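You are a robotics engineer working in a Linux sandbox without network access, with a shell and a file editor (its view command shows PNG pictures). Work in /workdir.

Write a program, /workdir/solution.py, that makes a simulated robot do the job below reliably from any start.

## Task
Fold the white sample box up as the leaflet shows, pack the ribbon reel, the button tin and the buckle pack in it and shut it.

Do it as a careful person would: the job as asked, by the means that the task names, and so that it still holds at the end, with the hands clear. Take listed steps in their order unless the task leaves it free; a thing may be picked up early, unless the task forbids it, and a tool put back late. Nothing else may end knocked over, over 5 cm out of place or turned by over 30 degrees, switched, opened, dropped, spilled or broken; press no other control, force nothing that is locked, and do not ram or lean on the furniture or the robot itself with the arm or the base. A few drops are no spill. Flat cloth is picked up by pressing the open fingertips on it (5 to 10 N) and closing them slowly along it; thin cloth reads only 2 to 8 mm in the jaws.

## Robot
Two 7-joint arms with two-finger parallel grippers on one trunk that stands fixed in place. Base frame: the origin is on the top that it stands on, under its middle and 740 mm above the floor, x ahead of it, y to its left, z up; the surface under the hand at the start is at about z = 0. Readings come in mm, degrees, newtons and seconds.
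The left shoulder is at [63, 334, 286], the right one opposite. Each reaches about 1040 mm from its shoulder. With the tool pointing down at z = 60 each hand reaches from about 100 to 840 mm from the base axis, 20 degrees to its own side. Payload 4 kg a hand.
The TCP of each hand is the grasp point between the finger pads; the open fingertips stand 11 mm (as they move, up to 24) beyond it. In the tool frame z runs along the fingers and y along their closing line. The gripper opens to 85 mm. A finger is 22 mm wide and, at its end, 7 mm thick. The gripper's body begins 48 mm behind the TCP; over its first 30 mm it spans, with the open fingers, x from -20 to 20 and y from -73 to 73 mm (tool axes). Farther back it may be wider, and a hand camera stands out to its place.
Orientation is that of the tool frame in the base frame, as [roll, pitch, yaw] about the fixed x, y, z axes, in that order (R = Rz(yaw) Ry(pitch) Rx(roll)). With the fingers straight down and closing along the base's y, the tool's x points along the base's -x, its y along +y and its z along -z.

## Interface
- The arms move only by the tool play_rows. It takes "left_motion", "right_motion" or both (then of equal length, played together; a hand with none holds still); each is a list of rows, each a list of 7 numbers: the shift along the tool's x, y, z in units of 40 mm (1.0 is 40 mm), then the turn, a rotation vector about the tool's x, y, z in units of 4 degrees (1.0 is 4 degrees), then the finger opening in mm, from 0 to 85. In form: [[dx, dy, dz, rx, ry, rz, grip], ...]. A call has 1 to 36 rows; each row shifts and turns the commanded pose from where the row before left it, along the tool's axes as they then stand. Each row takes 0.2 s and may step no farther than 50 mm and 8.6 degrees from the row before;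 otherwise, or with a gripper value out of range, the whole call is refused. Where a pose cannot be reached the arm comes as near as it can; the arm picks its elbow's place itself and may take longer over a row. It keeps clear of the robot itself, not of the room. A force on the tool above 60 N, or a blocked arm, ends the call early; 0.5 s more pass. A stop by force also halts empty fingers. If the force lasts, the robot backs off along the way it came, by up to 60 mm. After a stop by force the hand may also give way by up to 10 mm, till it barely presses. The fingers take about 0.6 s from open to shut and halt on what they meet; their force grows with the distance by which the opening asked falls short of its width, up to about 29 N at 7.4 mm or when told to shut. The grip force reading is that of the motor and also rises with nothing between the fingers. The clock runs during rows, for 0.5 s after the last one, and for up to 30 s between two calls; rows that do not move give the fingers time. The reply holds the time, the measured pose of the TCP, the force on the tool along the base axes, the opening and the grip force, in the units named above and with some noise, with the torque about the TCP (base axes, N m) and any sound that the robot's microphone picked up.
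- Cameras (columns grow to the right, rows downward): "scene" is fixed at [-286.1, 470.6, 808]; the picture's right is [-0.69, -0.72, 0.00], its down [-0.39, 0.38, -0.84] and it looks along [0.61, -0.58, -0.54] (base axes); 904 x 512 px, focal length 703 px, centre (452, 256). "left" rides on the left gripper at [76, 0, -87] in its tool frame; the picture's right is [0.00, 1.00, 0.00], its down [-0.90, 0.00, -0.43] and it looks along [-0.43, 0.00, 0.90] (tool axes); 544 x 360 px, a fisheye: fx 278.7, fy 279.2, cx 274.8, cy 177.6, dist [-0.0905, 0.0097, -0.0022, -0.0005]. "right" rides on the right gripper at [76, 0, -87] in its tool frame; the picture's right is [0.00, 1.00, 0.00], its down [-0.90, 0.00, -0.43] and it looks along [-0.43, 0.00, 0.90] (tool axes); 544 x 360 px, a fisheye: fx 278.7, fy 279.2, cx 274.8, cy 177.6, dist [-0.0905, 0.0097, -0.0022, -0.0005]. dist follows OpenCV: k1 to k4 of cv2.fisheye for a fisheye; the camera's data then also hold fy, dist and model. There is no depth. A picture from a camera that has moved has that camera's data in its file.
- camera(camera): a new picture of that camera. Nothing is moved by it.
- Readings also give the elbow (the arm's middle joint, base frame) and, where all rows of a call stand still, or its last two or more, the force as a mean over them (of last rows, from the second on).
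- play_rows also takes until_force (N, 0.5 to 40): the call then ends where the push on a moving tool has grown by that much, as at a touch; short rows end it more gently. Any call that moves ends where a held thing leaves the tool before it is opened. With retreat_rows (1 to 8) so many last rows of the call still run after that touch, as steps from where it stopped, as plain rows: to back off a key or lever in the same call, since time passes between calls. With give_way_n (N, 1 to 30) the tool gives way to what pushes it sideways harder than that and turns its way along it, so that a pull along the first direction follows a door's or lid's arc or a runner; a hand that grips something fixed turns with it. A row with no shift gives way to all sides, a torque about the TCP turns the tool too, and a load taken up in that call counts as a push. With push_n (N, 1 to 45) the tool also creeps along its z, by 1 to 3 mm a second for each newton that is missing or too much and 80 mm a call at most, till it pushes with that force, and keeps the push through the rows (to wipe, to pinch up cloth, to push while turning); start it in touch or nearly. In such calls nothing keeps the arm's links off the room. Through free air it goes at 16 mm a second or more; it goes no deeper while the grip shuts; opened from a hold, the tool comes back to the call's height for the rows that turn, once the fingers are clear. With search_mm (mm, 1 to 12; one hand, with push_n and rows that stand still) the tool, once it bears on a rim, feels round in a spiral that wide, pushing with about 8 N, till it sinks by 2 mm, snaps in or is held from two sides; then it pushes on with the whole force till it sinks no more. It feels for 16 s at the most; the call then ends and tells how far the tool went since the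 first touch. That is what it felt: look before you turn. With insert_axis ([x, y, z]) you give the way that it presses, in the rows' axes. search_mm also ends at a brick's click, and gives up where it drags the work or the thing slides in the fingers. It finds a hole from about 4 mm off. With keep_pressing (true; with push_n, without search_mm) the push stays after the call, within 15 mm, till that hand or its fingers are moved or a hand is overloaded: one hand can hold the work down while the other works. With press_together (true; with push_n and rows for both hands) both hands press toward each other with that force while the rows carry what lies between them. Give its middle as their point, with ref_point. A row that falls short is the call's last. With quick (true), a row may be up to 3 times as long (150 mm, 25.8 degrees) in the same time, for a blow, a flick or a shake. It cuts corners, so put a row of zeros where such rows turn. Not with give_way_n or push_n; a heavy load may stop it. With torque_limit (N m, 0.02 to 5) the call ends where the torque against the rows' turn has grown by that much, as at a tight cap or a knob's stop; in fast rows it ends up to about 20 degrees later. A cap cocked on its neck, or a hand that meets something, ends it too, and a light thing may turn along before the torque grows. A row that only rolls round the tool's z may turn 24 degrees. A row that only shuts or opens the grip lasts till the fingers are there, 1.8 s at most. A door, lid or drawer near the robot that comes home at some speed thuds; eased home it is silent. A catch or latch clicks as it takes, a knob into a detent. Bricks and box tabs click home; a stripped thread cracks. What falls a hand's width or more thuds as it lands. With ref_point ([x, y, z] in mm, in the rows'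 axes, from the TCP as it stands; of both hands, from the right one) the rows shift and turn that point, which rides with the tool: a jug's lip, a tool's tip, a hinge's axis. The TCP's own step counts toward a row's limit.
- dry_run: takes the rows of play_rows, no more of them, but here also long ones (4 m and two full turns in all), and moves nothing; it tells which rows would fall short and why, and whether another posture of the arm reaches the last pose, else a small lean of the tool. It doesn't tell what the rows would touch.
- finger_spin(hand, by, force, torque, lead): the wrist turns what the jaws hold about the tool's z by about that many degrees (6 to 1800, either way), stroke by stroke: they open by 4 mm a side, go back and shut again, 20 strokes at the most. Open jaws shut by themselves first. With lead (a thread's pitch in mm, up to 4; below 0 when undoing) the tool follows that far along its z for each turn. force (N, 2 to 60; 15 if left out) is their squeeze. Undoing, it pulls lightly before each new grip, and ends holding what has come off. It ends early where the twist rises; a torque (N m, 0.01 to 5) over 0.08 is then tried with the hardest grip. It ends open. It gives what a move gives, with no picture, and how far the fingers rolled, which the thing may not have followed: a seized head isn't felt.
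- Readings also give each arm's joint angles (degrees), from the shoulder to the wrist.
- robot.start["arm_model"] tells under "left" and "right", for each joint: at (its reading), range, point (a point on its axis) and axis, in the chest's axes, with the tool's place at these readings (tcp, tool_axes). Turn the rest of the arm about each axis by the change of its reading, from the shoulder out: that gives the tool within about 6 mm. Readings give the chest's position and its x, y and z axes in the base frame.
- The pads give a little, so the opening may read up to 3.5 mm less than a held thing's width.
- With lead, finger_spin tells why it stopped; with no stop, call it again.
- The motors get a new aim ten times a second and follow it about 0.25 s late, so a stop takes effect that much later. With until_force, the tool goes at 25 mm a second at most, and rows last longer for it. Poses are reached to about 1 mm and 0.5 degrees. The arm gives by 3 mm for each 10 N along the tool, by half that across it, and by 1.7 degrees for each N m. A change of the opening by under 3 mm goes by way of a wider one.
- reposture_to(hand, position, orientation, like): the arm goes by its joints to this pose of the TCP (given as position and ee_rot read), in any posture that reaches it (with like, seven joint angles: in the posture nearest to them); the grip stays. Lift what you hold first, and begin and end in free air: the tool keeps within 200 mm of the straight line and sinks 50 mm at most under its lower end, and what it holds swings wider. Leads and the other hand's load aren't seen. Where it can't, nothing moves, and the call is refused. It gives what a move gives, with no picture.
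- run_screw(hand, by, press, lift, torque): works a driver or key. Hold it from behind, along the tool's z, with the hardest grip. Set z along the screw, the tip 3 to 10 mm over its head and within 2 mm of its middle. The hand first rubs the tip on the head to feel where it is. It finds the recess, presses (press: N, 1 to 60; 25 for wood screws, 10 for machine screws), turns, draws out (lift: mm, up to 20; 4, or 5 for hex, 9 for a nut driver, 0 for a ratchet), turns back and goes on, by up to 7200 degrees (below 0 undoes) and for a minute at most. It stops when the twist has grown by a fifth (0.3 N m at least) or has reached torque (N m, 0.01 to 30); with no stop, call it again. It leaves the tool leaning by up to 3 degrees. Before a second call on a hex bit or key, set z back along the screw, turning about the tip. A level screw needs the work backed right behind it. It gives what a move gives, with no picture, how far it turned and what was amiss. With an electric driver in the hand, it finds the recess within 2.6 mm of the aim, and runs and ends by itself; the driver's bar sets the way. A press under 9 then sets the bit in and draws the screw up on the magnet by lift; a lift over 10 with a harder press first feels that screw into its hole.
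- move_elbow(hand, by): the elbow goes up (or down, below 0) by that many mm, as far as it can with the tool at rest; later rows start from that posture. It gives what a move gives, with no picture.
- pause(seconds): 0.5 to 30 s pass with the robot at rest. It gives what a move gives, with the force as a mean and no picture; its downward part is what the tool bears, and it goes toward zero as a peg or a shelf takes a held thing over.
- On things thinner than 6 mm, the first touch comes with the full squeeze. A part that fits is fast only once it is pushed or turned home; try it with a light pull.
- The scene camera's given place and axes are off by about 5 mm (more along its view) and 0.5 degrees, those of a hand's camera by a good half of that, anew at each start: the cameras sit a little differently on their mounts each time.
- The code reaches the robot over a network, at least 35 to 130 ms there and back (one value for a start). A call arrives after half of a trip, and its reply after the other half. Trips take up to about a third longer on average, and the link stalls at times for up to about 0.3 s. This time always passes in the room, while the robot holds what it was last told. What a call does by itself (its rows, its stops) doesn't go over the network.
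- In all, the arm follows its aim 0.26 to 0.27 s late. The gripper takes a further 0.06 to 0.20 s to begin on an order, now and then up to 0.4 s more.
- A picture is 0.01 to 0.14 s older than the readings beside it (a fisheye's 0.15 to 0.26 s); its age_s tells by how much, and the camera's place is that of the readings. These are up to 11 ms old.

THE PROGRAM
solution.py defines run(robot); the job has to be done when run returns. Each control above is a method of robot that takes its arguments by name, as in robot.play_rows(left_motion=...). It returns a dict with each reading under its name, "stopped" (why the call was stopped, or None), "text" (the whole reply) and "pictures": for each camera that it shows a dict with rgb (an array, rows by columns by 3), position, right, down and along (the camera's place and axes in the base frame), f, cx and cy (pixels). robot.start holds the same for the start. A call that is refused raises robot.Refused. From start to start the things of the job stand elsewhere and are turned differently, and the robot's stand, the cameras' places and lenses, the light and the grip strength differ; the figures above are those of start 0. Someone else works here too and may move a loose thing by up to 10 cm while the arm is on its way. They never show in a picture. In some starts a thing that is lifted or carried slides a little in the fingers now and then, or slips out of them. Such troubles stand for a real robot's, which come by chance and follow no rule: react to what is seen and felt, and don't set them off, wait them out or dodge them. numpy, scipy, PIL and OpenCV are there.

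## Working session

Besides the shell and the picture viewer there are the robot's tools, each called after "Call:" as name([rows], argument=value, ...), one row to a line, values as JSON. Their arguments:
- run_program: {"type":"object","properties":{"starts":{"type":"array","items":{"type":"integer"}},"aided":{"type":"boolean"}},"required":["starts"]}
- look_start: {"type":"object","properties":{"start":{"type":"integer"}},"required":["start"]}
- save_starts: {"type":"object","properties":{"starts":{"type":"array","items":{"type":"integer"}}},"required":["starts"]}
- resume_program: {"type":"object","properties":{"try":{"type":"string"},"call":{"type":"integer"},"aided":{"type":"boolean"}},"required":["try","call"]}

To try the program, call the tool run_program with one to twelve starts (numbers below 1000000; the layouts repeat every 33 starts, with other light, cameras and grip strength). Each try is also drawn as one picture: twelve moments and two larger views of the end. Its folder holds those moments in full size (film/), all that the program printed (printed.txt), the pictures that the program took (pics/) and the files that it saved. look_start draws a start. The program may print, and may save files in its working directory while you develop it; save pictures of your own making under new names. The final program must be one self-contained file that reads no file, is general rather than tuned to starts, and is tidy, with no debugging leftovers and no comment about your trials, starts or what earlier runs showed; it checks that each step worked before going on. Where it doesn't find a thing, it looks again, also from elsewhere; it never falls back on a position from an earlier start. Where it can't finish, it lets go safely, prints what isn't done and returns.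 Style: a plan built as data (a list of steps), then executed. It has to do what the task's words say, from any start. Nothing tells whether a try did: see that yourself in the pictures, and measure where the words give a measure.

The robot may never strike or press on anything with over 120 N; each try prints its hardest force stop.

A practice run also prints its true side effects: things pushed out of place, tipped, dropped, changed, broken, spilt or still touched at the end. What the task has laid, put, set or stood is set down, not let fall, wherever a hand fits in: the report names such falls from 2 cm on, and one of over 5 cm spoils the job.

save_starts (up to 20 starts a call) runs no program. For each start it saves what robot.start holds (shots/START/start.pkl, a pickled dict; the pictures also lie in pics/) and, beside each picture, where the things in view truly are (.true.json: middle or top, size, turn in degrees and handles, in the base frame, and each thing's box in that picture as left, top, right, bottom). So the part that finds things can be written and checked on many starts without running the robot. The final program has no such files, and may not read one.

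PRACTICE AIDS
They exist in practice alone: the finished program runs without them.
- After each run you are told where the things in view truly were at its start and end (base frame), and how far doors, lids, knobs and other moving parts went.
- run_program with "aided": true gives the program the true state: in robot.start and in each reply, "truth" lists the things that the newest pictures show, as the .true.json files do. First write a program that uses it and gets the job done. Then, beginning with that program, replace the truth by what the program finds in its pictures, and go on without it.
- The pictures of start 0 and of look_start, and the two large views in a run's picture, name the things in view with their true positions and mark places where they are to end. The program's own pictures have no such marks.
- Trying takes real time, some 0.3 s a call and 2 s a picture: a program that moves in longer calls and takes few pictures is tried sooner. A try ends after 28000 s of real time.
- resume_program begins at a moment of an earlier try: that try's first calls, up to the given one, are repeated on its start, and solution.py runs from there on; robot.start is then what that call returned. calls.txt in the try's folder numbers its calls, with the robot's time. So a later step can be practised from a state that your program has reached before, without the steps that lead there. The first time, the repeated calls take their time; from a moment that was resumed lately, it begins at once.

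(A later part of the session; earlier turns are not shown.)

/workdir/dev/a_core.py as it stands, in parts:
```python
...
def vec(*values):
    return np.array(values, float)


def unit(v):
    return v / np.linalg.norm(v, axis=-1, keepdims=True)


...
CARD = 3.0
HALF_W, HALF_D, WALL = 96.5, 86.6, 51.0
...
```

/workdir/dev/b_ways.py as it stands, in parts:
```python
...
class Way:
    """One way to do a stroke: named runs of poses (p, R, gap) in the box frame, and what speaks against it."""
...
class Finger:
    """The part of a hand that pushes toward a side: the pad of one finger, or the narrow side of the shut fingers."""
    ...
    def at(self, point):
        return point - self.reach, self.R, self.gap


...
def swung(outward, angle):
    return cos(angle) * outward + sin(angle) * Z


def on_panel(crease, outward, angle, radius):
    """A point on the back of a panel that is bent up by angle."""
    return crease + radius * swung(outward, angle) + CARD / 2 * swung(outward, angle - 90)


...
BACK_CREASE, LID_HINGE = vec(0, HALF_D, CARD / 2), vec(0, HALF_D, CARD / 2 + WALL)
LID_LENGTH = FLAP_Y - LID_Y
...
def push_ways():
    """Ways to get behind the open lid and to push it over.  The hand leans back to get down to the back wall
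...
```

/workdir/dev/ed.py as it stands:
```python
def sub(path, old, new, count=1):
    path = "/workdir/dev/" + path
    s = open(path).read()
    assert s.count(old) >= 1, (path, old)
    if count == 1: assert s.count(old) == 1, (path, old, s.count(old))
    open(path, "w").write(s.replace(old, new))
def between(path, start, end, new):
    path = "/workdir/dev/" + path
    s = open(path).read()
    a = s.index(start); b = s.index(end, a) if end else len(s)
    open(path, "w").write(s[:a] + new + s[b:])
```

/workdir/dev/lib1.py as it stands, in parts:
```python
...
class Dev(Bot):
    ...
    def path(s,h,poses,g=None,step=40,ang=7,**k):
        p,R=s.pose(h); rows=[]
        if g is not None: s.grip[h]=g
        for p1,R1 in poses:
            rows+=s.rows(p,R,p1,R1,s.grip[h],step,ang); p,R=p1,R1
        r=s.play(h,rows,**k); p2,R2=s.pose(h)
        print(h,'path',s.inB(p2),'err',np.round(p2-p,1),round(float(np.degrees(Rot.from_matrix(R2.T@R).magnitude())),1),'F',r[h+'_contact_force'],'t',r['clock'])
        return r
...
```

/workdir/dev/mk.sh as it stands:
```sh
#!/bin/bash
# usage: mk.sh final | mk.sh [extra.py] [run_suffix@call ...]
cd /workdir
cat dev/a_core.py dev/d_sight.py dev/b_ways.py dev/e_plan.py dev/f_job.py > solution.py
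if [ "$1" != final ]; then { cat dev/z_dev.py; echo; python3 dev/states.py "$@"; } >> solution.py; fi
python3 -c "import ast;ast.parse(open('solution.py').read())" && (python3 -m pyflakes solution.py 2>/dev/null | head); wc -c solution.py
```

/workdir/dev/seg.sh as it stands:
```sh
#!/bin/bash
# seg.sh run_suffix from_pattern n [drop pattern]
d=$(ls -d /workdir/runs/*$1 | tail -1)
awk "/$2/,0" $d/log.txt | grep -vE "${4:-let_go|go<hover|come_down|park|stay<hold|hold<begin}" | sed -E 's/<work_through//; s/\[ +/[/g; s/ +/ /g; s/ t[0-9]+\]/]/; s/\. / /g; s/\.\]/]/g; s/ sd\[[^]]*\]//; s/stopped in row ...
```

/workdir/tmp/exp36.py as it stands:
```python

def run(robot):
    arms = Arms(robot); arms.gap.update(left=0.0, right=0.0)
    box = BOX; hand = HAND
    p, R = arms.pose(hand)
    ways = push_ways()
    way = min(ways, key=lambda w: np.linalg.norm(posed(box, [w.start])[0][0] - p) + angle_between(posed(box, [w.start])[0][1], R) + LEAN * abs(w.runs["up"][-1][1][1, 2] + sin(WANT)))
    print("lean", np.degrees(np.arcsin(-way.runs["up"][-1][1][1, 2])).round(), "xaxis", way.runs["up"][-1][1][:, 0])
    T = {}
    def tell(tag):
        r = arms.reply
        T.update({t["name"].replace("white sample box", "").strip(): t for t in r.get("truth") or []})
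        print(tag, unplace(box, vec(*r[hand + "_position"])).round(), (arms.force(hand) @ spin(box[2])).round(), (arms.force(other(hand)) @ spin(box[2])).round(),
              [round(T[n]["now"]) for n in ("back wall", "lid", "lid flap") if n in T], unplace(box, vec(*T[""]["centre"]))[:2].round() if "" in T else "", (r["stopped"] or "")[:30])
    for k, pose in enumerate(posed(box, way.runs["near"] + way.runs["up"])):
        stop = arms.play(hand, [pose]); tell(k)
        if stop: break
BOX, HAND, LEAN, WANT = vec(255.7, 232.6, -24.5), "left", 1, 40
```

Call:
resume_program(try="070_start36", call=454, aided=true)

```text
start 36: the program ran to its end; ended at 604 s after 16 calls; force stops 1, the hardest at 60 N; side effects: trim box front is still touched; trim box roll is still touched; trim box back is still touched; picture: runs/071_start36/film.png
truly, at the start (base frame, mm): white sample box middle [295.0, 423.0, 2.0], turned 140.0 degrees; ribbon reel middle [529.0, 639.0, 19.0], turned -120.0 degrees; white sample box inside top [294.0, 422.0, 3.0], turned 140.0 degrees; button tin middle [602.0, 596.0, 18.0], turned -120.0 degrees; buckle pack middle [687.0, 546.0, 18.0], turned -120.0 degrees; white sample box inner wall middle [404.0, 552.0, 2.0], turned to -0.0 degrees (shut 90.0, open 0.0); white sample box wall top middle [386.0, 531.0, 2.0], turned to -0.0 degrees (shut 90.0, open 0.0); sample box leaflet middle [533.0, 175.0, 133.0], turned -138.0 degrees; white sample box front wall middle [368.0, 509.0, 2.0], turned to -0.0 degrees (shut 90.0, open 0.0); white sample box left front ear middle [461.0, 430.0, 2.0], turned to -0.0 degrees (shut 90.0, open 0.0); trimmings board middle [611.0, 591.0, 5.0], turned -120.0 degrees;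 white sample box right front ear middle [274.0, 588.0, 2.0], turned to -0.0 degrees (shut 90.0, open 0.0); white sample box left lid wing middle [237.0, 181.0, 2.0], turned to 0.0 degrees (shut 90.0, open 0.0); white sample box left side middle [388.0, 344.0, 2.0], turned to 0.0 degrees (shut 90.0, open 0.0); white sample box left back ear middle [316.0, 259.0, 2.0], turned to 0.0 degrees (shut 90.0, open 0.0); white sample box right side middle [202.0, 502.0, 2.0], turned to 0.0 degrees (shut 90.0, open 0.0)
truly, at the end (base frame, mm): white sample box middle [253.0, 229.0, 2.0], turned -26.0 degrees; ribbon reel middle [215.0, 236.0, 13.0], turned 109.0 degrees; white sample box inside top [254.0, 231.0, 3.0], turned -26.0 degrees; button tin middle [290.0, 201.0, 12.0], turned 78.0 degrees; buckle pack middle [273.0, 264.0, 12.0], turned 64.0 degrees; white sample box wall top middle [218.0, 155.0, 53.0], turned to 88.9 degrees (shut 90.0, open 0.0); white sample box right back ear middle [351.0, 275.0, 27.0], turned to 89.2 degrees (shut 90.0, open 0.0); white sample box left front ear middle [157.0, 184.0, 27.0], turned to 90.6 degrees (shut 90.0, open 0.0); white sample box back wall middle [292.0, 309.0, 27.0], turned to 84.8 degrees (shut 90.0, open 0.0); white sample box front wall middle [216.0, 152.0, 27.0], turned to 90.5 degrees (shut 90.0, open 0.0); white sample box inner wall middle [219.0, 158.0, 27.0], turned to 90.2 degrees (shut 90.0, open 0.0); white sample box lid middle [278.0, 281.0, 127.0], turned to 29.8 degrees (shut 90.0, open 0.0); white sample box right lid wing middle [351.0, 225.0, 121.0], turned to 96.2 degrees (shut 90.0, open 0.0); white sample box left side middle [166.0, 271.0, 27.0], turned to 89.2 degrees (shut 90.0, open 0.0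); white sample box left back ear middle [228.0, 334.0, 27.0], turned to 89.2 degrees (shut 90.0, open 0.0); white sample box right front ear middle [278.0, 125.0, 27.0], turned to 90.4 degrees (shut 90.0, open 0.0)
truly, parts that move: white sample box inner wall turns from 90 (shut) to 0 (open) degrees: -0 at the start, -0 to 108.2 on the way, 90.2 at the end; white sample box wall top turns from 90 (shut) to 0 (open) degrees: -0 at the start, -0 to 97.7 on the way, 88.9 at the end; white sample box front wall turns from 90 (shut) to 0 (open) degrees: -0 at the start, -0 to 90.8 on the way, 90.5 at the end; white sample box left front ear turns from 90 (shut) to 0 (open) degrees: -0 at the start, -68.1 to 145 on the way, 90.6 at the end; white sample box right front ear turns from 90 (shut) to 0 (open) degrees: -0 at the start, -76 to 144 on the way, 90.4 at the end; white sample box left lid wing turns from 90 (shut) to 0 (open) degrees: 0 at the start, 0 to 166.9 on the way, 97.1 at the end; white sample box left side turns from 90 (shut) to 0 (open) degrees: 0 at the start, 0 to 157.8 on the way, 89.2 at the end; white sample box left back ear turns from 90 (shut) to 0 (open) degrees: 0 at the start, -68 to 145.9 on the way, 89.2 at the end
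lean 40.0 xaxis [ 0.   0.8 -0.6]
0 [ 46. 334. 148.] [ 1.  0. -0.] [ 1. -1. 20.] [3, 65] [-0.  1.] 
1 [ 46. 334.  36.] [-0. -0.  0.] [ 1. -2. 20.] [3, 65] [-0.  1.] 
2 [ 44. 307.  37.] [-1. -0.  1.] [ 0. -2. 20.] [3, 65] [-0.  1.] 
3 [ 46. 299.  60.] [1. 0. 1.] [ 1. -1. 20.] [3, 65] [-0.  1.] 
4 [ 44. 288.  81.] [ 1.  1. -0.] [ 1. -2. 20.] [5, 65] [-0.  1.] 
5 [ 45. 271. 103.] [1. 2. 0.] [ 1. -1. 20.] [10, 65] [-0.  1.] 
6 [ 46. 253. 124.] [0. 0. 0.] [ 1. -2. 20.] [12, 65] [-0.  1.] 
7 [ 44. 233. 145.] [-0.  1. -0.] [ 1. -2. 19.] [11, 65] [-0.  1.] 
8 [ 45. 171. 139.] [ 0.  2. -1.] [ 0. -2. 20.] [56, 15, 65] [-0.  1.] 
9 [ 47. 176.  86.] [ 3. 14. 11.] [ 1. -1. 15.] [32, 35, 79] [0. 0.] 
10 [ 42. 159.  25.] [-1. -1.  7.] [-3. -7. 20.] [22, 45, 79] [-1. -4.] 
11 [ 45. 170.  27.] [-1.  1.  0.] [-2. -7. 21.] [23, 41, 79] [-1. -4.] 
12 [ 46. 150.  32.] [-0.  4. -1.] [-2. -7. 20.] [27, 46, 79] [-1. -4.] 
13 [ 45. 138.  44.] [ 2.  3. -1.] [-2. -7. 21.] [46, 30, 79] [-1. -4.] 
14 [ 45. 127.  52.] [ 1.  3. -0.] [-2. -8. 20.] [63, 30, 79] [-1. -4.] 
15 [ 45. 111.  55.] [-0.  3. -1.] [-2. -7. 21.] [85, 30, 79] [-1. -4.]
```

```bash
cd /workdir; cat > tmp/ed4.py <<'EOF'
import sys; sys.path.insert(0, "/workdir/dev")
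from ed import *
between("b_ways.py", "def push_ways", "def guide_ways", '''def push_ways():
    """Ways to get behind the open lid and to push it over.  The back wall has to stand before the lid bends,
    so the hand leans back, raises the lid clear of its own body and goes round the hinge to that wall."""
    ways = []
    for x, side, lean in product((0, -45, 45), (0, -15, 15, -30, 30), (40, 30)):
        def finger(angle):
            return Finger(-Y, 180, np.interp(angle, (10, 50, 100, 140), (10, lean, lean, 10)), side=side)

        def behind(angle, by=-2 * Y):
            end = BACK_CREASE + x * X + (WALL + LID_LENGTH + CARD / 2) * swung(Y, angle)
            return finger(angle).at(end + 25 * unit(finger(angle).R[:, 2] * vec(0, 1, 1)) + by)

        def on_lid(*points, share=1.0):
            return [finger(a).at(on_panel(BACK_CREASE + x * X + WALL * swung(Y, min(share * a, 90)), Y, a, r)) for a, r in points]
        level = 90 - lean
        up = [behind(a) for a in np.linspace(10, level - 3, 6)]
        up += on_lid((level + 10, 138), (level + 21, 125), (level + 29, 70), (level + 29, 25), share=0.75)
        up += [finger(90).at(on_panel(BACK_CREASE + x * X, Y, a, r)) for a, r in ((48, 64), (32, 56), (32, 42), (50, 42), (70, 42), (90, 42))]
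        ways.append(Way(
            (abs(side) + 40 - lean) / 20, near=[behind(10, vec(0, 25, 110)), behind(10, vec(0, 25, 0))], up=up,
            over=on_lid((90, -9), (92, 20), (100, 40), *[(a, 43) for a in (110, 120, 130, 138, 145)]),
            lower=on_lid((152, 44), (158, 45)), tuck=on_lid((163, 46), (167, 46), (171, 46)),
            home=on_lid((176, 46), (181, 46)), front=on_lid((180, 130))))
    return ways


''')
EOF
python3 tmp/ed4.py; sed -i 's/^    for k, pose in enumerate(posed(box, way.runs\["near"\] + way.runs\["up"\])):/    run = posed(box, way.runs["near"] + way.runs["up"])\n    for k, (a, b) in enumerate(zip(CUTS, CUTS[1:])):/; s/stop = arms.play(hand, \[pose\]); tell(k)/stop = arms.play(hand, run[a:b], step=25); tell(b - 1)/' tmp/exp36.py; echo 'CUTS = [0, 2, 8, 9, 10, 11, 12, 13, 14, 15, 18]' >> tmp/exp36.py; dev/mk.sh tmp/exp36.py; grep STOP runs/070_start36/log.txt | cut -c1-170;  D='let_go|come_down|stay<hold|hold<begin|reach<|<reach|raise_el|search|likeliest|fit@|park|release|touch<'; W=150 dev/seg.sh 070_start55 "== fold: right wing" 14 "$D"; echo;  W=210 dev/seg.sh 070_start55 "== pack" 22 'let_go|raise_el|search|likeliest|fit@|park'
```

```text
107438 solution.py
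  [23 t38] stay<hold R[-5.1 59.2 28.8] F[-2.   5.3 13.8] g0 H1 STOP stopped in row 4 (right hand): the force on the tool passed its limit at 60 N (the readings are from a
  [455 t593] move<shut L[ 45.4 224.5 143.1] F[0.8 1.  0.2] g0 E24/66 H1 STOP stopped in row 12 (right hand): the force on the tool passed its limit at 60 N (the readings 
== fold: right wing at call 293, box [285.5 -297.1 187.6]
 [294] go<hover L[-2.1 133.8 123.5] F[0.1 1 -1.1] g0 E54/73 | 
 [306] go<hover R[118.7 254 136.7] F[-0.2 -0.1 0.2] g61 H26 | 
 [311] move<begin R[119 257 46.9] F[-0.7 -0.9 0.7] g61 H27 | 
 [316] lift_edge<fold R[105.2 256.7 20.9] F[6.7 -0.1 4.5] g62 H29 | 
 [317] lift_edge<fold R[102.3 258.1 20.7] F[10.6 2.2 2.4] g62 H27 | 
 [318] lift_edge<fold R[101.9 258.2 20.7] F[11.4 2.5 2.9] g62 H27 | 
 [319] lift_edge<fold R[100.3 258.5 20.8] F[12.9 3.2 2.8] g62 H27 | 
 [320] move<lift_edge R[77.6 256.6 53.3] F[-0.4 0.3 -0.1] g61 H27 | 
 [321] pause<fold R[77.8 256.6 53.1] F[0.1 -0 -0.1] g61 H27 | 
 [322] move<fold R[99 256.5 67.7] F[0 -0.5 -0.6] g61 H28 | 
 [323] move<fold R[113.8 254.2 24.6] F[-0.4 -1.5 0.7] g61 H27 | 
 [324] move<fold R[46.2 257.1 33 ] F[-0.4 0.8 -0.6] g35 H27 | 
 [325] move<fold R[47.6 256.5 35 ] F[-1 -0.1 0.2] g35 H27 | 

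== pack: ribbon reel at call 657, box [283.3 -278 192.6]
 [660] go<hover L[-130.6 -899.1 128.2] F[-0.1 -1 0.2] g76 E158/3 | 
 [662] move<reach L[-128 -905 131] F[0.2 0.3 -0.1] g76 | 
 find ribbon reel@663 [215 627 0] score 0.87 true [213.0, 630.0, 19.0] yaw -165.0 tilt 0
 [664] move<pick_up L[-132.6 -899.3 101.5] F[-0.5 -0.7 0.2] g76 | 
 [665] move<reach L[-131.3 -899.1 58.9] F[-0.3 -0.3 -0.4] g76 | 
 [666] move<reach L[-131.9 -898.1 58.5] F[0.3 0.7 0.9] g76 E61/3 | 
 [667] pick_up<pack L[-131.3 -897.3 31.2] F[0.5 0.4 -0.1] g76 | 
 [668] close<pick_up L[-131.4 -897.4 31.3] F[0.1 -0.1 0.2] g52 | 
 [669] pick_up<pack L[-131.3 -897.4 105.4] F[0.2 -0.8 -0.3] g52 E67/3 | 
 [671] go<hover L[-113.1 -236.5 253.7] F[0.4 0.4 -0.5] g52 E234/18 TEXT ow 24: joint 1 at its end (1 is at the shoulder); short by 14.0 mm and 7.0 degrees) | 
 [672] go<hover L[-112.8 -235 252.6] F[0.5 0.5 -0.3] g52 E248/18 TEXT row 1: joint 1 at its end (1 is at the shoulder); short by 16.0 mm and 7.0 degrees) | 
 [674] move<reach L[-113.4 -234 252.5] F[-0.4 -0.7 -0.8] g52 E235/18 TEXT row 1: joint 1 at its end (1 is at the shoulder); short by 15.0 mm and 8.0 degrees) | 
!! pack: Trouble the left hand was stopped on its way
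 [675] touch<release L[-115.3 -234.6 233.7] F[0 0 -0.1] g52 E274/18 TEXT row 5: joint 1 at its end (1 is at the shoulder); short by 6.0 mm and 0.0 degrees) | 
 [676] touch<release L[-116.6 -234.7 214.8] F[-0.3 -0.2 -0.8] g52 E274/18 TEXT row 5: joint 1 at its end (1 is at the shoulder); short by 6.0 mm and 1.0 degrees) | 
 [677] touch<release L[-117.4 -234 210.2] F[0.9 -0.4 -0.4] g52 E280/18 TEXT row 2: joint 1 at its end (1 is at the shoulder); short by 5.0 mm and 0.0 degrees) | 
 [678] touch<release L[-118.6 -234.3 202 ] F[-0.2 -0.2 -0.2] g52 E259/18 TEXT row 3: joint 1 at its end (1 is at the shoulder); short by 6.0 mm and 0.0 degrees) | 
 [679] touch<release L[-120.2 -234.1 191.4] F[0.2 -0.4 -0.4] g52 E273/18 TEXT row 3: joint 1 at its end (1 is at the shoulder); short by 7.0 mm and 1.0 degrees) | 
 [680] touch<release L[-121.2 -234.6 181.9] F[0.6 -0.8 -0.6] g52 E276/18 TEXT row 3: joint 1 at its end (1 is at the shoulder); short by 5.0 mm and 0.0 degrees) | 
 [681] touch<release L[-123.4 -233.9 174 ] F[0.5 -0.2 0.3] g52 E287/18 TEXT row 3: joint 1 at its end (1 is at the shoulder); short by 6.0 mm and 1.0 degrees) | 
 [682] touch<release L[-124.5 -234.2 164.4] F[-0.4 -0.2 -0.1] g52 E275/18 TEXT row 3: joint 1 at its end (1 is at the shoulder); short by 7.0 mm and 1.0 degrees) | 
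```

Call:
resume_program(try="070_start36", call=454, aided=true)

```text
start 36: the program ran to its end; ended at 603 s after 10 calls; force stops 0; side effects: trim box front is still touched; trim box roll is still touched; trim box back is still touched; picture: runs/072_start36/film.png
truly, at the start (base frame, mm): white sample box middle [295.0, 423.0, 2.0], turned 140.0 degrees; ribbon reel middle [529.0, 639.0, 19.0], turned -120.0 degrees; white sample box inside top [294.0, 422.0, 3.0], turned 140.0 degrees; button tin middle [602.0, 596.0, 18.0], turned -120.0 degrees; buckle pack middle [687.0, 546.0, 18.0], turned -120.0 degrees; white sample box inner wall middle [404.0, 552.0, 2.0], turned to -0.0 degrees (shut 90.0, open 0.0); white sample box wall top middle [386.0, 531.0, 2.0], turned to -0.0 degrees (shut 90.0, open 0.0); sample box leaflet middle [533.0, 175.0, 133.0], turned -138.0 degrees; white sample box front wall middle [368.0, 509.0, 2.0], turned to -0.0 degrees (shut 90.0, open 0.0); white sample box left front ear middle [461.0, 430.0, 2.0], turned to -0.0 degrees (shut 90.0, open 0.0); trimmings board middle [611.0, 591.0, 5.0], turned -120.0 degrees; white sample box right front ear middle [274.0, 588.0, 2.0], turned to -0.0 degrees (shut 90.0, open 0.0); white sample box left lid wing middle [237.0, 181.0, 2.0], turned to 0.0 degrees (shut 90.0, open 0.0); white sample box left side middle [388.0, 344.0, 2.0], turned to 0.0 degrees (shut 90.0, open 0.0); white sample box left back ear middle [316.0, 259.0, 2.0], turned to 0.0 degrees (shut 90.0, open 0.0); white sample box right side middle [202.0, 502.0, 2.0], turned to 0.0 degrees (shut 90.0, open 0.0)
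truly, at the end (base frame, mm): white sample box middle [256.0, 233.0, 3.0], turned -25.0 degrees; ribbon reel middle [218.0, 239.0, 14.0], turned 110.0 degrees; white sample box inside top [257.0, 235.0, 4.0], turned -25.0 degrees; button tin middle [294.0, 205.0, 13.0], turned 79.0 degrees; buckle pack middle [275.0, 268.0, 14.0], turned 65.0 degrees; white sample box right back ear middle [353.0, 280.0, 30.0], turned to 89.5 degrees (shut 90.0, open 0.0); white sample box wall top middle [221.0, 157.0, 52.0], turned to 92.2 degrees (shut 90.0, open 0.0); white sample box back wall middle [293.0, 312.0, 30.0], turned to 88.3 degrees (shut 90.0, open 0.0); white sample box front wall middle [220.0, 155.0, 27.0], turned to 90.3 degrees (shut 90.0, open 0.0); white sample box inner wall middle [223.0, 161.0, 27.0], turned to 87.0 degrees (shut 90.0, open 0.0); white sample box lid middle [290.0, 307.0, 137.0], turned to 5.4 degrees (shut 90.0, open 0.0); white sample box right lid wing middle [363.0, 251.0, 139.0], turned to 96.2 degrees (shut 90.0, open 0.0); white sample box left back ear middle [229.0, 337.0, 30.0], turned to 89.5 degrees (shut 90.0, open 0.0); white sample box left side middle [168.0, 274.0, 29.0], turned to 89.5 degrees (shut 90.0, open 0.0); white sample box right side middle [344.0, 193.0, 29.0], turned to 89.7 degrees (shut 90.0, open 0.0); white sample box left lid wing middle [200.0, 326.0, 139.0], turned to 97.1 degrees (shut 90.0, open 0.0)
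truly, parts that move: white sample box inner wall turns from 90 (shut) to 0 (open) degrees: -0 at the start, -0 to 87 on the way, 87 at the end; white sample box wall top turns from 90 (shut) to 0 (open) degrees: -0 at the start, -0 to 92.4 on the way, 92.2 at the end; white sample box front wall turns from 90 (shut) to 0 (open) degrees: -0 at the start, -0 to 90.3 on the way, 90.3 at the end; white sample box left front ear turns from 90 (shut) to 0 (open) degrees: -0 at the start, -0 to -0 on the way, -0 at the end; white sample box right front ear turns from 90 (shut) to 0 (open) degrees: -0 at the start, -0 to -0 on the way, -0 at the end; white sample box left lid wing turns from 90 (shut) to 0 (open) degrees: 0 at the start, 0 to 97.2 on the way, 97.1 at the end; white sample box left side turns from 90 (shut) to 0 (open) degrees: 0 at the start, 0 to 89.6 on the way, 89.5 at the end; white sample box left back ear turns from 90 (shut) to 0 (open) degrees: 0 at the start, 0 to 89.5 on the way, 89.5 at the end
lean 40.0 xaxis [ 0.   0.8 -0.6]
1 [ 45. 335.  35.] [ 1.  0. -0.] [ 1. -1. 20.] [3, 65] [-0.  1.] 
7 [ 46. 240. 152.] [-0.  0.  0.] [ 1. -2. 20.] [39, 11, 65] [-0.  1.] 
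8 [ 46. 216. 168.] [-0.  0.  0.] [-0. -2. 20.] [47, 13, 65] [-0.  1.] 
9 [ 44. 184. 172.] [ 1. -0. -0.] [ 1. -2. 21.] [55, 16, 65] [-0.  1.] 
10 [ 46. 151. 124.] [-0.  1. -1.] [ 0. -1. 20.] [63, 14, 65] [-0.  1.] 
11 [ 45. 143.  81.] [ 1.  3. -0.] [ 1. -3. 20.] [63, 10, 64] [-0.  1.] 
12 [ 44. 153.  59.] [ 1.  1. -1.] [ 1. -2. 20.] [55, 12, 64] [-0.  1.] 
13 [ 46. 159.  41.] [-1.  1. -1.] [ 1. -3. 21.] [51, 11, 64] [-0.  1.] 
14 [ 45. 147.  34.] [ 0.  1. -2.] [ 2. -3. 20.] [54, 12, 64] [-0.  1.] 
17 [ 45. 113.  54.] [ 0.  3. -1.] [ 0. -2. 19.] [88, 5, 64] [0. 0.]
```

```bash
cd /workdir; cat dev/f_job.py
```

```text
# ---------------------------------------------------------------- the job

class Moved(Exception):
    """Something is not where it was; the step has to be thought over."""


def posed(frame, run, by=np.zeros(3)):
    """Poses of a frame that lies on the table, in the base frame."""
    return [(place(frame, p) + by, spin(frame[2]) @ R, gap) for p, R, gap in run]


def way_start(frame, way):
    return posed(frame, [way.start])[0]


class Job:
    def __init__(self, robot):
        self.arms, self.sight, self.room = Arms(robot), Sight(), None
        self.angles, self.loose, self.packed = {}, {}, {}
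        self.held, self.tried, self.placed, self.states = None, None, False, ()

    @property
    def box(self):
        return self.sight.box

    def run_of(self, way, *names, by=np.zeros(3)):
        return posed(self.box, [pose for name in names for pose in way.runs[name]], by)

    def toward(self, direction):
        return spin(self.box[2]) @ direction

    def obstacles(self, but=None):
        """Points of the card and of the trimmings that lie about."""
        return np.vstack([place(self.box, card_points(self.angles))]
                         + [thing_points(name, *where) for name, where in self.loose.items() if name != but])

    # ------------------------------------------------------------ looking

    def views(self, cameras=CAMERAS):
        time.sleep(0.4)
        return [View(camera, self.arms.picture(camera), self.arms.balls()) for camera in cameras]

    def look_round(self, radius, height, rolls):
        """Views from high up, all round each hand."""
        arms, views = self.arms, []
        for hand in HANDS:
            here = arms.chart(hand)
            up = np.r_[here[:2], max(here[2], 690), here[3:]]
            arms.play(hand, arms.thin_out(hand, [here, up, vec(here[0], radius, height, 0, 0, here[5])]))
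        for hand in HANDS:
            for roll in rolls if arms.chart(hand)[5] < 0 else rolls[::-1]:
                arms.play(hand, arms.thin_out(hand, [arms.chart(hand), np.r_[arms.chart(hand)[:5], roll]]))
                views += self.views([hand])
        return views + self.views(["scene"])

    def survey(self):
        """Finds the table and what is on it."""
        sight, views = self.sight, []
        for look in ((380, 750, (-120, 0, 120)), (420, 690, (-160, -60, 60, 160))):
            views += self.look_round(*look)
            sight.learn_table_colour(views)
            table, table_score = sight.find_table(views)
            blank, blank_score = sight.find_blank(views, table)
            sight.expect_box(blank, 10)
            sight.fit(views)
            leaflet, leaflet_score = sight.find_leaflet(views, table)
            things = {name: sight.find_thing(views, name, table, 750, BOARD_HEIGHT) for name in THINGS}
            if table_score > 0.25 and min(blank_score, leaflet_score) > 0.6 and min(s for _, s in things.values()) > 0.35:
                break
        else:
            raise Trouble("the box, the leaflet or a trimming is not to be seen")
        table[2] += 180 * (cos(leaflet[2] - table[2]) < 0)
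        board, _ = sight.find_board(views, np.mean([pose for pose, _ in things.values()], 0))
        self.room = sight.room = Room(table, leaflet, board, sight.find_clutter(views, table, leaflet, board))
        self.loose = {name: (pose, BOARD_HEIGHT) for name, (pose, _) in things.items()}

    def expect(self, pose, doubt, angles):
        self.sight.expect_box(pose, doubt)
        for name, angle in angles.items():
            self.sight.expect_angle(name, angle, 12 if angle < -20 else 4)

    def fit(self, views, doubt):
        """Fits the box and its springy creases to the views.  Gives how well it fits, and the creases' angles."""
        sight = self.sight
        angles = self.angles | sight.likeliest(views, self.states)
        self.expect(self.box, doubt, angles)
        share, count = sight.fit(views)
        return share * (count > 30), angles

    def recognise(self, views, doubt, span):
        """Fits the box where it should be and, unless that fits very well, within span of there.  A poorer fit
        will do where the box seems not to have moved; with none, all stays as it was."""
        sight, fits = self.sight, []
        self.expect(self.box, doubt, self.angles)
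        state, spread = sight.state.copy(), sight.spread.copy()
        for reach in (0, 15, span):
            if reach:
                sight.search(views, reach)
            share, angles = self.fit(views, 5 if reach else doubt)
            stayed = np.linalg.norm((self.box - state[:3]) * vec(1, 1, 3)) < 2 * doubt
            fits.append((share + 0.03 * (not reach), share > (0.4 if stayed else 0.52), angles, sight.state, sight.spread))
            sight.state, sight.spread = state.copy(), spread.copy()
            if share > 0.72:
                break
        _, enough, *estimate = max(fits, key=lambda fit: fit[0])
        if enough:
            self.angles, sight.state, sight.spread = estimate
        return enough

    def locate(self, doubt=4):
        """Measures where the box is from where the hands are."""
        if not self.recognise(self.views(), doubt, 30 if self.held else 120):
            raise Trouble("the box is not to be seen as it should be")

    def confirm(self):
        """Looks at the box once more before a hand goes down to it."""
        before = self.box
        self.locate()
        if np.linalg.norm((self.box - before) * vec(1, 1, 4)) > 18:
            raise Moved

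    def check(self, step, felt, views=None):
        """Looks whether the card stands as the step should leave it.  If it was felt to bend, less will do."""
        views, undone = views or self.views(), {name: self.angles.get(name, 0) for name in step.result}
        if self.sight.favours(views, step.result, undone) < (-0.5 if felt else 0.1):
            raise Trouble(f"the {step.name} has not stayed where it should")
        self.angles.update(step.result)
        self.recognise(views, 4, 30)

    def overview(self, middle):
        """Views of a place from both hands, held high over it as far as they get there."""
        self.let_go()
        views = []
        for hand in HANDS:
            self.park(hand, facing=middle)
            views += self.views([hand])
        return views + self.views(["scene"])

    def find_box(self):
        for _ in range(2):
            if self.recognise(self.overview(self.box), 8, 120):
                return

    def find_thing(self, name, views, span):
        """Measures anew where a trimming lies, on the board or beside it; tells whether it was seen."""
        pose, base = self.loose[name]
        for _ in range(2):
            pose, score = self.sight.find_thing(views, name, pose, span, base)
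            assumed, base = base, self.ground_at(pose)
            if score < 0.35 or base == assumed:
                break
        if score >= 0.35:
            self.loose[name] = pose, base
        return score >= 0.35

    def ground_at(self, pose):
        point = pose * vec(1, 1, 0)
        if oblong_distance(BOARD, unplace(self.room.board, point)) < 0:
            return BOARD_HEIGHT
        return CARD if oblong_distance(PANELS["floor"][3], unplace(self.box, point)) < 0 else 0.0

    # ------------------------------------------------------------ getting about

    def go(self, hand, p, R, gap, margin=22):
        """Brings a hand to a pose through free air."""
        arms = self.arms
        route = arms.route(hand, p, R, gap, self.room, self.obstacles(arms.carried), margin)
        if route is None and not (self.held and self.held[0] != hand):
            self.park(other(hand), arm_balls(hand, [(p, R, gap)]))
            route = arms.route(hand, p, R, gap, self.room, self.obstacles(arms.carried), margin)
        if route is None:
            raise Trouble(f"there is no free path for the {hand} hand")
        if arms.play(hand, [(*pose, gap) for pose in route]):
            raise Trouble(f"the {hand} hand was stopped on its way")
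        arms.raise_elbow(hand)
        arms.reach(hand, p, R, 3)

    def hover(self, hand, pose, up=90, margin=22):
        """Brings a hand as far above a pose as it gets with ease, for its camera to look."""
        p, R, gap = pose
        others = self.arms.centres(other(hand))
        ways = [Way((up - h) / 25, at=[(p + h * Z, R, gap)]) for h in np.linspace(0, up, 4)]
        free = [way.start for _, way, balls in rate(hand, ways, np.zeros(3), self.room)
                if ball_gap(balls, ARM_RADII, others, ARM_RADII)[0] > 25]
        self.go(hand, *(free[0] if free else pose), margin)

    def park(self, hand, keep_off=np.zeros((0, 3)), facing=None):
        """Takes a hand up, out of the way of the other arm and of these balls, or to where it sees a place."""
        arms = self.arms
        here = arms.chart(hand)
        rolls = [np.clip(here[5], -120, 120)] if facing is None else (-135, -45, 45, 135)
        C = np.array(list(product(range(-160, 161, 10), (300, 380, 460, 540), (610, 700), [0], [0], rolls)))
        P, R = from_chart(hand, C)
        joints, elbow, _ = posture(hand, P, R)
        balls = arm_centres(hand, hand_centres(P, R, arms.gap[hand]), elbow)
        others = np.vstack([arms.centres(other(hand))[0], keep_off.reshape(-1, 3)])
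        cost = (np.linalg.norm((C - here) * CHART_SCALE, axis=1) / 200 + shortfall(joints, 30)
                + shortfall(self.room.clearance(balls) - 25, 40) + 3 * shortfall(ball_gap(balls, ARM_RADII, others, ARM_RADII) - 30, 110))
        if facing is not None:
            cost += np.linalg.norm((P - 170 * R[:, :, 0] - facing)[:, :2], axis=1) / 25 + arms.random.uniform(0, 3, len(C))
        for i in np.argsort(cost)[:8]:
            route = np.isfinite(cost[i]) and arms.route(hand, P[i], R[i], arms.gap[hand], self.room, self.obstacles())
            if route:
                arms.play(hand, route)
                return

    def make_room(self, hand, poses, also=np.zeros((0, 3))):
        """Parks the other hand if it is where this one has to go, or where the box will pass."""
        balls, others = arm_balls(hand, poses), self.arms.centres(other(hand))
        if ball_gap(others, ARM_RADII, balls, ARM_RADII)[0] < 60 or len(also) and ball_gap(others, ARM_RADII, also, [0])[0] < 40:
            self.park(other(hand), balls)

    def let_go(self):
        """The pressing hand aims well below the table, so it rises straight until it is free."""
        if self.held:
            hand, self.held = self.held[0], None
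            p, R = self.arms.pose(hand)
            self.arms.shift(hand, 38 * Z)
            self.arms.play(hand, [(p - 45 * R[:, 2], R)])

    def come_down(self, hand, way):
        """Puts the shut fingers on the card."""
        self.hover(hand, way_start(self.box, way), 60)
        self.confirm()
        above, (p, R, _) = self.run_of(way, "down")
        self.arms.move(hand, [above])
        self.arms.reach(hand, p + 12 * Z, R, 1.5)
        if not self.arms.touch(hand, -20 * Z) or abs(self.arms.pose(hand)[0][2] - p[2]) > 6:
            raise Trouble("the card is not felt where it should be")
        self.held = hand, way

    def hold(self, hand, way, force):
        """Presses the card down and keeps it so."""
        arms = self.arms
        if self.held == (hand, way):
            return
        self.let_go()
        self.make_room(hand, self.run_of(way, "down"))
        self.come_down(hand, way)
        for force in (force, 0.75 * force, 0.55 * force):
            blocked = arms.stay(hand, 4, push=-force * Z, keep_pressing=True)
            for _ in range(3):
                aside = arms.force(hand) * vec(1, 1, 0)
                if not blocked and np.linalg.norm(aside) > 2.5:
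                    blocked = arms.shift(hand, 0.6 * aside, push=-force * Z, keep_pressing=True)
            if not blocked:
                return
            way.cost += 1
        raise Trouble("the box can't be held down")

    def begin(self, step, force=38):
        """Picks the hands and a way, holds the box down and brings the working hand to the way's start."""
        _, hand, way, hold = choose(step, self.box, self.room, self.held)
        self.tried = hold
        self.hold(other(hand), hold, force)
        self.hover(hand, way_start(self.box, way))
        self.confirm()
        self.tried = way
        if not self.arms.can_follow(hand, self.run_of(way, *way.runs)):
            raise Trouble(f"the {hand} hand would fall short")
        self.arms.move(hand, [way_start(self.box, way)])
        return hand, way

    # ------------------------------------------------------------ sliding the box

    def slide(self, legs):
        arms = self.arms
        self.let_go()
        for hand, grip, path in legs:
            swept = place_each(path, raised(self.angles)[::5]).reshape(-1, 3)
            self.make_room(hand, [posed(pose, grip.runs["down"])[k] for pose in path for k in (0, 1)], swept)
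            if grip.start[2] == 0:
                self.drag(hand, grip, path)
                return
            self.hover(hand, way_start(self.box, grip))
            self.confirm()
            above, at = self.run_of(grip, "down")
            arms.reach(hand, *above[:2], 1.5)
            if arms.play(hand, [at], until_force=5):
                raise Trouble("the fingers don't get round the wall")
            if not 0.8 < arms.close(hand) < 16:
                raise Trouble("the wall is not in the fingers")
            fading = np.clip(1 - np.arange(len(path)) / min(4, len(path) - 1), 0, 1)
            path = path + fading[:, None] * (self.box - path[0])
            for part in np.array_split(path[1:], len(path) // 12 + 1):
                poses = [(*posed(pose, grip.runs["down"])[1][:2], 0) for pose in part]
                stopped = arms.play(hand, poses)
                p, R = arms.pose(hand)
                yaw = part[-1, 2] + wrap(bearing((R @ grip.R[-1].T)[:, 0]) - part[-1, 2])
                self.sight.expect_box(p * vec(1, 1, 0) - spin(yaw) @ grip.P[-1] * vec(1, 1, 0) + yaw * Z, 5)
                if stopped or np.linalg.norm(arms.force(hand)[:2]) > 10:
                    raise Trouble("the box catches on something")
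            arms.set_gap(hand, 30)
            arms.shift(hand, 60 * Z)
            self.locate(6)

    def drag(self, hand, grip, path):
        """Moves the flat blank by pressing on it; it follows the finger by about three quarters."""
        self.come_down(hand, grip)
        self.arms.stay(hand, 3, push=-22 * Z)
        for move in np.diff(path, axis=0):
            self.arms.shift(hand, move / 0.77, step=10, push=-22 * Z)
        self.let_go()
        self.sight.expect_box(self.box + path[-1] - path[0], 10)
        self.find_box()

    def next_step(self, todo):
        """The easiest of the steps that are due; where none is easy, the box is slid to a better place."""
        for step in todo:
            if step.action == "pack" and not step.ways:
                self.plan_packing(step, todo)
        for _ in range(4):
            due = [step for step in todo if step.stage == todo[0].stage]
            costs = [choose(step, self.box, self.room, self.held)[0] + 2 * step.troubles for step in due]
            step, walls = due[int(np.argmin(costs))], bool(wall_ways(self.angles))
            cost = min(costs) - 2 * step.troubles
            if walls and not self.placed:
                cost = max(choose(later, self.box, self.room, roughly=True)[0] for later in todo)
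            self.placed = walls
            if cost < (5 if walls else 8):
                return step
            legs = best_slide(todo, self.box, self.angles, self.room, self.arms.random)
            if legs:
                self.slide(legs)
            elif np.isfinite(min(costs)):
                return step
        raise Trouble("the hands can't get at the box")

    # ------------------------------------------------------------ folding

    def lift_edge(self, hand, way, inward, force):
        """Presses a fingertip against a flat panel's edge and carries it up by friction.  Gives how far off
        its expected place the edge was."""
        arms, inward = self.arms, self.toward(inward)
        arms.reach(hand, *self.run_of(way, "near")[-1][:2])
        arms.touch(hand, -7 * Z, 2)
        arms.shift(hand, 12 * inward - 1.2 * Z, step=5)
        for _ in range(5):
            felt = arms.force(hand)
            missing = force + felt @ inward
            if missing < 2.5 and felt[2] > 1.5:
                break
            arms.shift(hand, min(missing / 2, 5) * inward + np.clip(felt[2] - 4, -3, 6) / 3.3 * Z)
        off = arms.pose(hand)[0] - self.run_of(way, "lift")[0][0]
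        arms.move(hand, self.run_of(way, "lift", by=off + 1.5 * Z)[1:])
        return off * vec(1, 1, 0)

    def let_set(self, hand, way, step, seconds=3):
        """Keeps a crease bent until it has set, then lets it spring back and looks at it."""
        felt = np.linalg.norm(self.arms.pause(hand, seconds)) > 1
        self.arms.move(hand, self.run_of(way, "away"))
        self.check(step, felt)

    def fold(self, step):
        """Bends a panel well past upright, as it springs back."""
        hand, way = self.begin(step)
        off = self.lift_edge(hand, way, -PANELS[step.name][2], 14)
        self.arms.pause(hand, 2)
        for run in ("off", "beside"):
            self.arms.move(hand, self.run_of(way, run))
        self.arms.move(hand, self.run_of(way, "under", by=off / 2) + self.run_of(way, "over"))
        self.arms.move(hand, self.run_of(way, "over")[-1:])
        self.let_set(hand, way, step, 4)

    def tuck_in(self, step):
        arms = self.arms
        hand, way = self.begin(step)
        arms.move(hand, self.run_of(way, "near", "sweep"))
        felt = np.linalg.norm(arms.pause(hand, 3)[:2]) > 0.28
        arms.move(hand, self.run_of(way, "away"))
        self.check(step, felt)

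    def curl(self, step):
        """Bends the front wall's lower crease first and its top one next, so that the inner one won't take all the bend."""
        arms = self.arms
        hand, way = self.begin(step)
        for force in (14, 9, 15, 9):
            if self.angles.get("front", 0) < 12:
                self.lift_edge(hand, way, Y, force)
                self.angles["front"] = 17 * (np.linalg.norm(arms.pause(hand, 3)) > 1)
                arms.move(hand, self.run_of(way, "down"))
                self.locate()
        if self.angles["front"] < 12:
            raise Trouble("the front wall's edge keeps slipping off the finger")
        arms.move(hand, self.run_of(way, "curl")[:1] * 3 + self.run_of(way, "curl"))
        self.let_set(hand, way, step, 4)

    def lock(self, step):
        """Rolls the inner wall over the ears and presses it home till its two tabs click into the floor."""
        arms = self.arms
        hand, way = self.begin(step)
        arms.clicks = 0
        state = "standing" if self.angles["front"] > 80 else "sprung" if self.angles["inner"] else "curled"
        stopped = arms.play(hand, self.run_of(way, state, "down"), until_force=28)
        self.angles["inner"] = 0 if stopped and state == "sprung" else 35
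        if stopped or arms.play(hand, self.run_of(way, "pinch"), step=4) or arms.close(hand) > 28:
            raise Trouble("the inner wall does not go down")
        for _ in range(4):
            if arms.reply[hand + "_finger_gap"] > 11.5:
                arms.shift(hand, self.toward(-6 * Y), step=2)
        if arms.reply[hand + "_finger_gap"] > 13:
            raise Trouble("the inner wall does not go home")
        arms.set_gap(hand, 30)
        arms.shift(hand, 50 * Z)
        for pose in self.run_of(way, "top"):
            arms.move(hand, [pose] * 3)
            arms.touch(hand, -15 * Z, 3)
            arms.stay(hand, 8, push=-22 * Z)
            arms.shift(hand, 20 * Z)
            if arms.clicks > 1:
                break
        arms.shift(hand, 40 * Z)
        self.check(step, arms.clicks > 0)

    def swing_up(self, step):
        """Bends the back wall up, with the lid."""
        arms = self.arms
        hand, way = self.begin(step, 22)
        arms.move(hand, self.run_of(way, "near"))
        arms.move(hand, self.run_of(way, "grip") * 2)
        if not 0.8 < arms.close(hand) < 8:
            raise Trouble("the lid's flap is not in the fingers")
        arms.move(hand, self.run_of(way, "swing"))
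        self.let_set(hand, way, step)

    def shut(self, step):
        """One hand pushes the lid over near its hinge; the other one holds the box and leads the flap in."""
        arms = self.arms
        hand, way = self.begin(step, 20)
        arms.move(hand, self.run_of(way, "near", "up"))
        arms.move(hand, self.run_of(way, "over"))
        self.angles.update(back=50, lid=50)
        (helper, guide), self.held = self.held, None
        arms.move(helper, self.run_of(guide, "ready"))
        arms.move(hand, self.run_of(way, "lower"))
        arms.move(helper, self.run_of(guide, "guide"))
        for pose in self.run_of(way, "tuck"):
            arms.play(hand, [pose], until_force=10)
        arms.move(helper, self.run_of(guide, "ready")[-1:])
        for pose in self.run_of(way, "home"):
            arms.play(hand, [pose], until_force=10)
        arms.pause(hand, 5)
        arms.shift(hand, 40 * Z)
        self.make_room(hand, self.run_of(way, "front"))
        p, R, _ = self.run_of(way, "front")[0]
        arms.move(hand, [(p + 40 * Z, R)])
        arms.touch(hand, -46 * Z, 2)
        proud = arms.pose(hand)[0][2] - p[2]
        arms.shift(hand, 50 * Z)
        if proud > 4:
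            raise Trouble("the lid has not gone home")
        self.check(step, False, self.overview(self.box))

    # ------------------------------------------------------------ packing

    def plan_packing(self, step, todo):
        """The ways to pack a thing, with the box and the other things as they will be by then."""
        earlier = [s for s in todo if s.stage < step.stage]
        angles = self.angles | {name: a for s in earlier for name, a in s.result.items()}
        packed = self.packed | {s.name: np.r_[SLOTS[s.name][:2], 90] for s in earlier if s.name in SLOTS}
        card = np.vstack([raised(angles)] + [thing_points(name, pose, CARD) for name, pose in packed.items()])
        around = [thing_points(name, *where) for name, where in self.loose.items() if name != step.name and name not in packed]
        around = np.vstack([*around, place(self.box, raised(self.angles)) if not earlier else [-1000 * Z]])
        step.ways = carry_ways(step.name, *self.loose[step.name], around, card, self.room)

    def pick_up(self, hand, name, pick):
        """Gives the thing's width in the fingers."""
        arms = self.arms
        before = self.loose[name][0]
        self.make_room(hand, posed(before, pick.runs["down"]))
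        self.hover(hand, way_start(before, pick), 30)
        if not self.find_thing(name, self.views([hand]), 130):
            self.seek(name)
            raise Moved
        pose = self.loose[name][0]
        pose[2] = before[2] + (pose[2] - before[2] + 90) % 180 - 90
        if np.linalg.norm((pose - before) * vec(1, 1, 1.5)) > 15:
            raise Moved
        above, (p, R, _) = posed(pose, pick.runs["down"])
        arms.move(hand, [above])
        arms.reach(hand, p + 28 * Z, R)
        if arms.play(hand, [(p, R)], until_force=4) and arms.pose(hand)[0][2] > p[2] + 4:
            raise Trouble(f"the fingers don't get round the {name}")
        width = arms.close(hand)
        if min(abs(2 * THINGS[name].max(0) - 1.5 - width)) > 5:
            raise Trouble(f"the {name} is not in the fingers")
        arms.carried = name
        arms.shift(hand, 75 * Z, step=25)
        return width

    def seek(self, name):
        """Looks for a thing from higher up, in ever wider bounds."""
        for span in (150, 400, 800):
            if self.find_thing(name, self.overview(self.loose[name][0]), span):
                return
        raise Trouble(f"the {name} is not to be seen")

    def pack(self, step):
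        arms, name = self.arms, step.name
        self.let_go()
        _, hand, way, _ = choose(step, self.box, self.room)
        step.ways = ()
        if step.troubles:
            self.seek(name)
        width = self.pick_up(hand, name, way.pick)

        def still_held():
            if arms.reply[hand + "_finger_gap"] < width - 12:
                arms.carried = None
                self.loose[name] = arms.pose(hand)[0] * vec(1, 1, 0), 0.0
                self.seek(name)
                raise Trouble(f"the {name} slipped from the fingers")
        still_held()
        self.make_room(hand, self.run_of(way, "down"))
        try:
            self.hover(hand, (*way_start(self.box, way)[:2], 0.0), 30, 40)
        finally:
            still_held()
        self.locate()
        above, (p, R, gap) = self.run_of(way, "down")
        arms.move(hand, [above[:2]])
        arms.reach(hand, p + 22 * Z, R, 1.5)
        arms.touch(hand, -30 * Z, 2)
        still_held()
        arms.set_gap(hand, gap + 2)
        arms.carried = None
        arms.shift(hand, 90 * Z, step=25)
        self.loose[name] = np.r_[place(self.box, SLOTS[name])[:2], self.box[2] + 90], CARD
        if not self.find_thing(name, self.views([hand]), 60):
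            self.seek(name)
        pose, base = self.loose[name]
        if base != CARD:
            raise Trouble(f"the {name} is not in the box")
        self.packed[name] = np.r_[unplace(self.box, pose * vec(1, 1, 0))[:2], pose[2] - self.box[2]]
        del self.loose[name]

    # ------------------------------------------------------------ the whole

    def release(self):
        """Sets down what a hand carries, and takes both hands off the box."""
        arms = self.arms
        for hand in HANDS:
            if self.held and self.held[0] == hand:
                continue
            if arms.reply[hand + "_finger_gap"] > arms.gap[hand] + 0.8:
                if arms.carried:
                    arms.touch(hand, -arms.pose(hand)[0][2] * Z, 2)
                    self.loose[arms.carried] = arms.pose(hand)[0] * vec(1, 1, 0), self.ground_at(arms.pose(hand)[0])
                arms.set_gap(hand, min(arms.reply[hand + "_finger_gap"] + 20, 85))
            arms.shift(hand, np.clip(110 - arms.pose(hand)[0][2], 0, 80) * Z)
        arms.carried = None
        self.let_go()

    def work_through(self, todo):
        """Takes the steps off the list as they get done."""
        self.survey()
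        setbacks = 0
        while todo:
            step = todo[0]
            try:
                self.tried = None
                step = self.next_step(todo)
                self.states = step.states
                getattr(self, step.action)(step)
                todo.remove(step)
            except (Moved, Trouble) as trouble:
                setbacks += 1
                step.troubles += isinstance(trouble, Trouble)
                if self.tried and isinstance(trouble, Trouble):
                    self.tried.cost += 1.5
                if step.troubles > 5 or setbacks > 30:
                    raise Trouble(str(trouble) or "things keep moving")
                self.release()
                self.find_box()


def run(robot):
    job, todo = Job(robot), make_plan()
    try:
        job.work_through(todo)
    except (Trouble, robot.Refused) as trouble:
        print(f"Stopped: {trouble}.  Not done: {', '.join(map(str, todo))}.")
    else:
        print("The box is folded, packed and shut.")
    if job.room:
        job.release()
        for hand in HANDS:
            job.park(hand)
```

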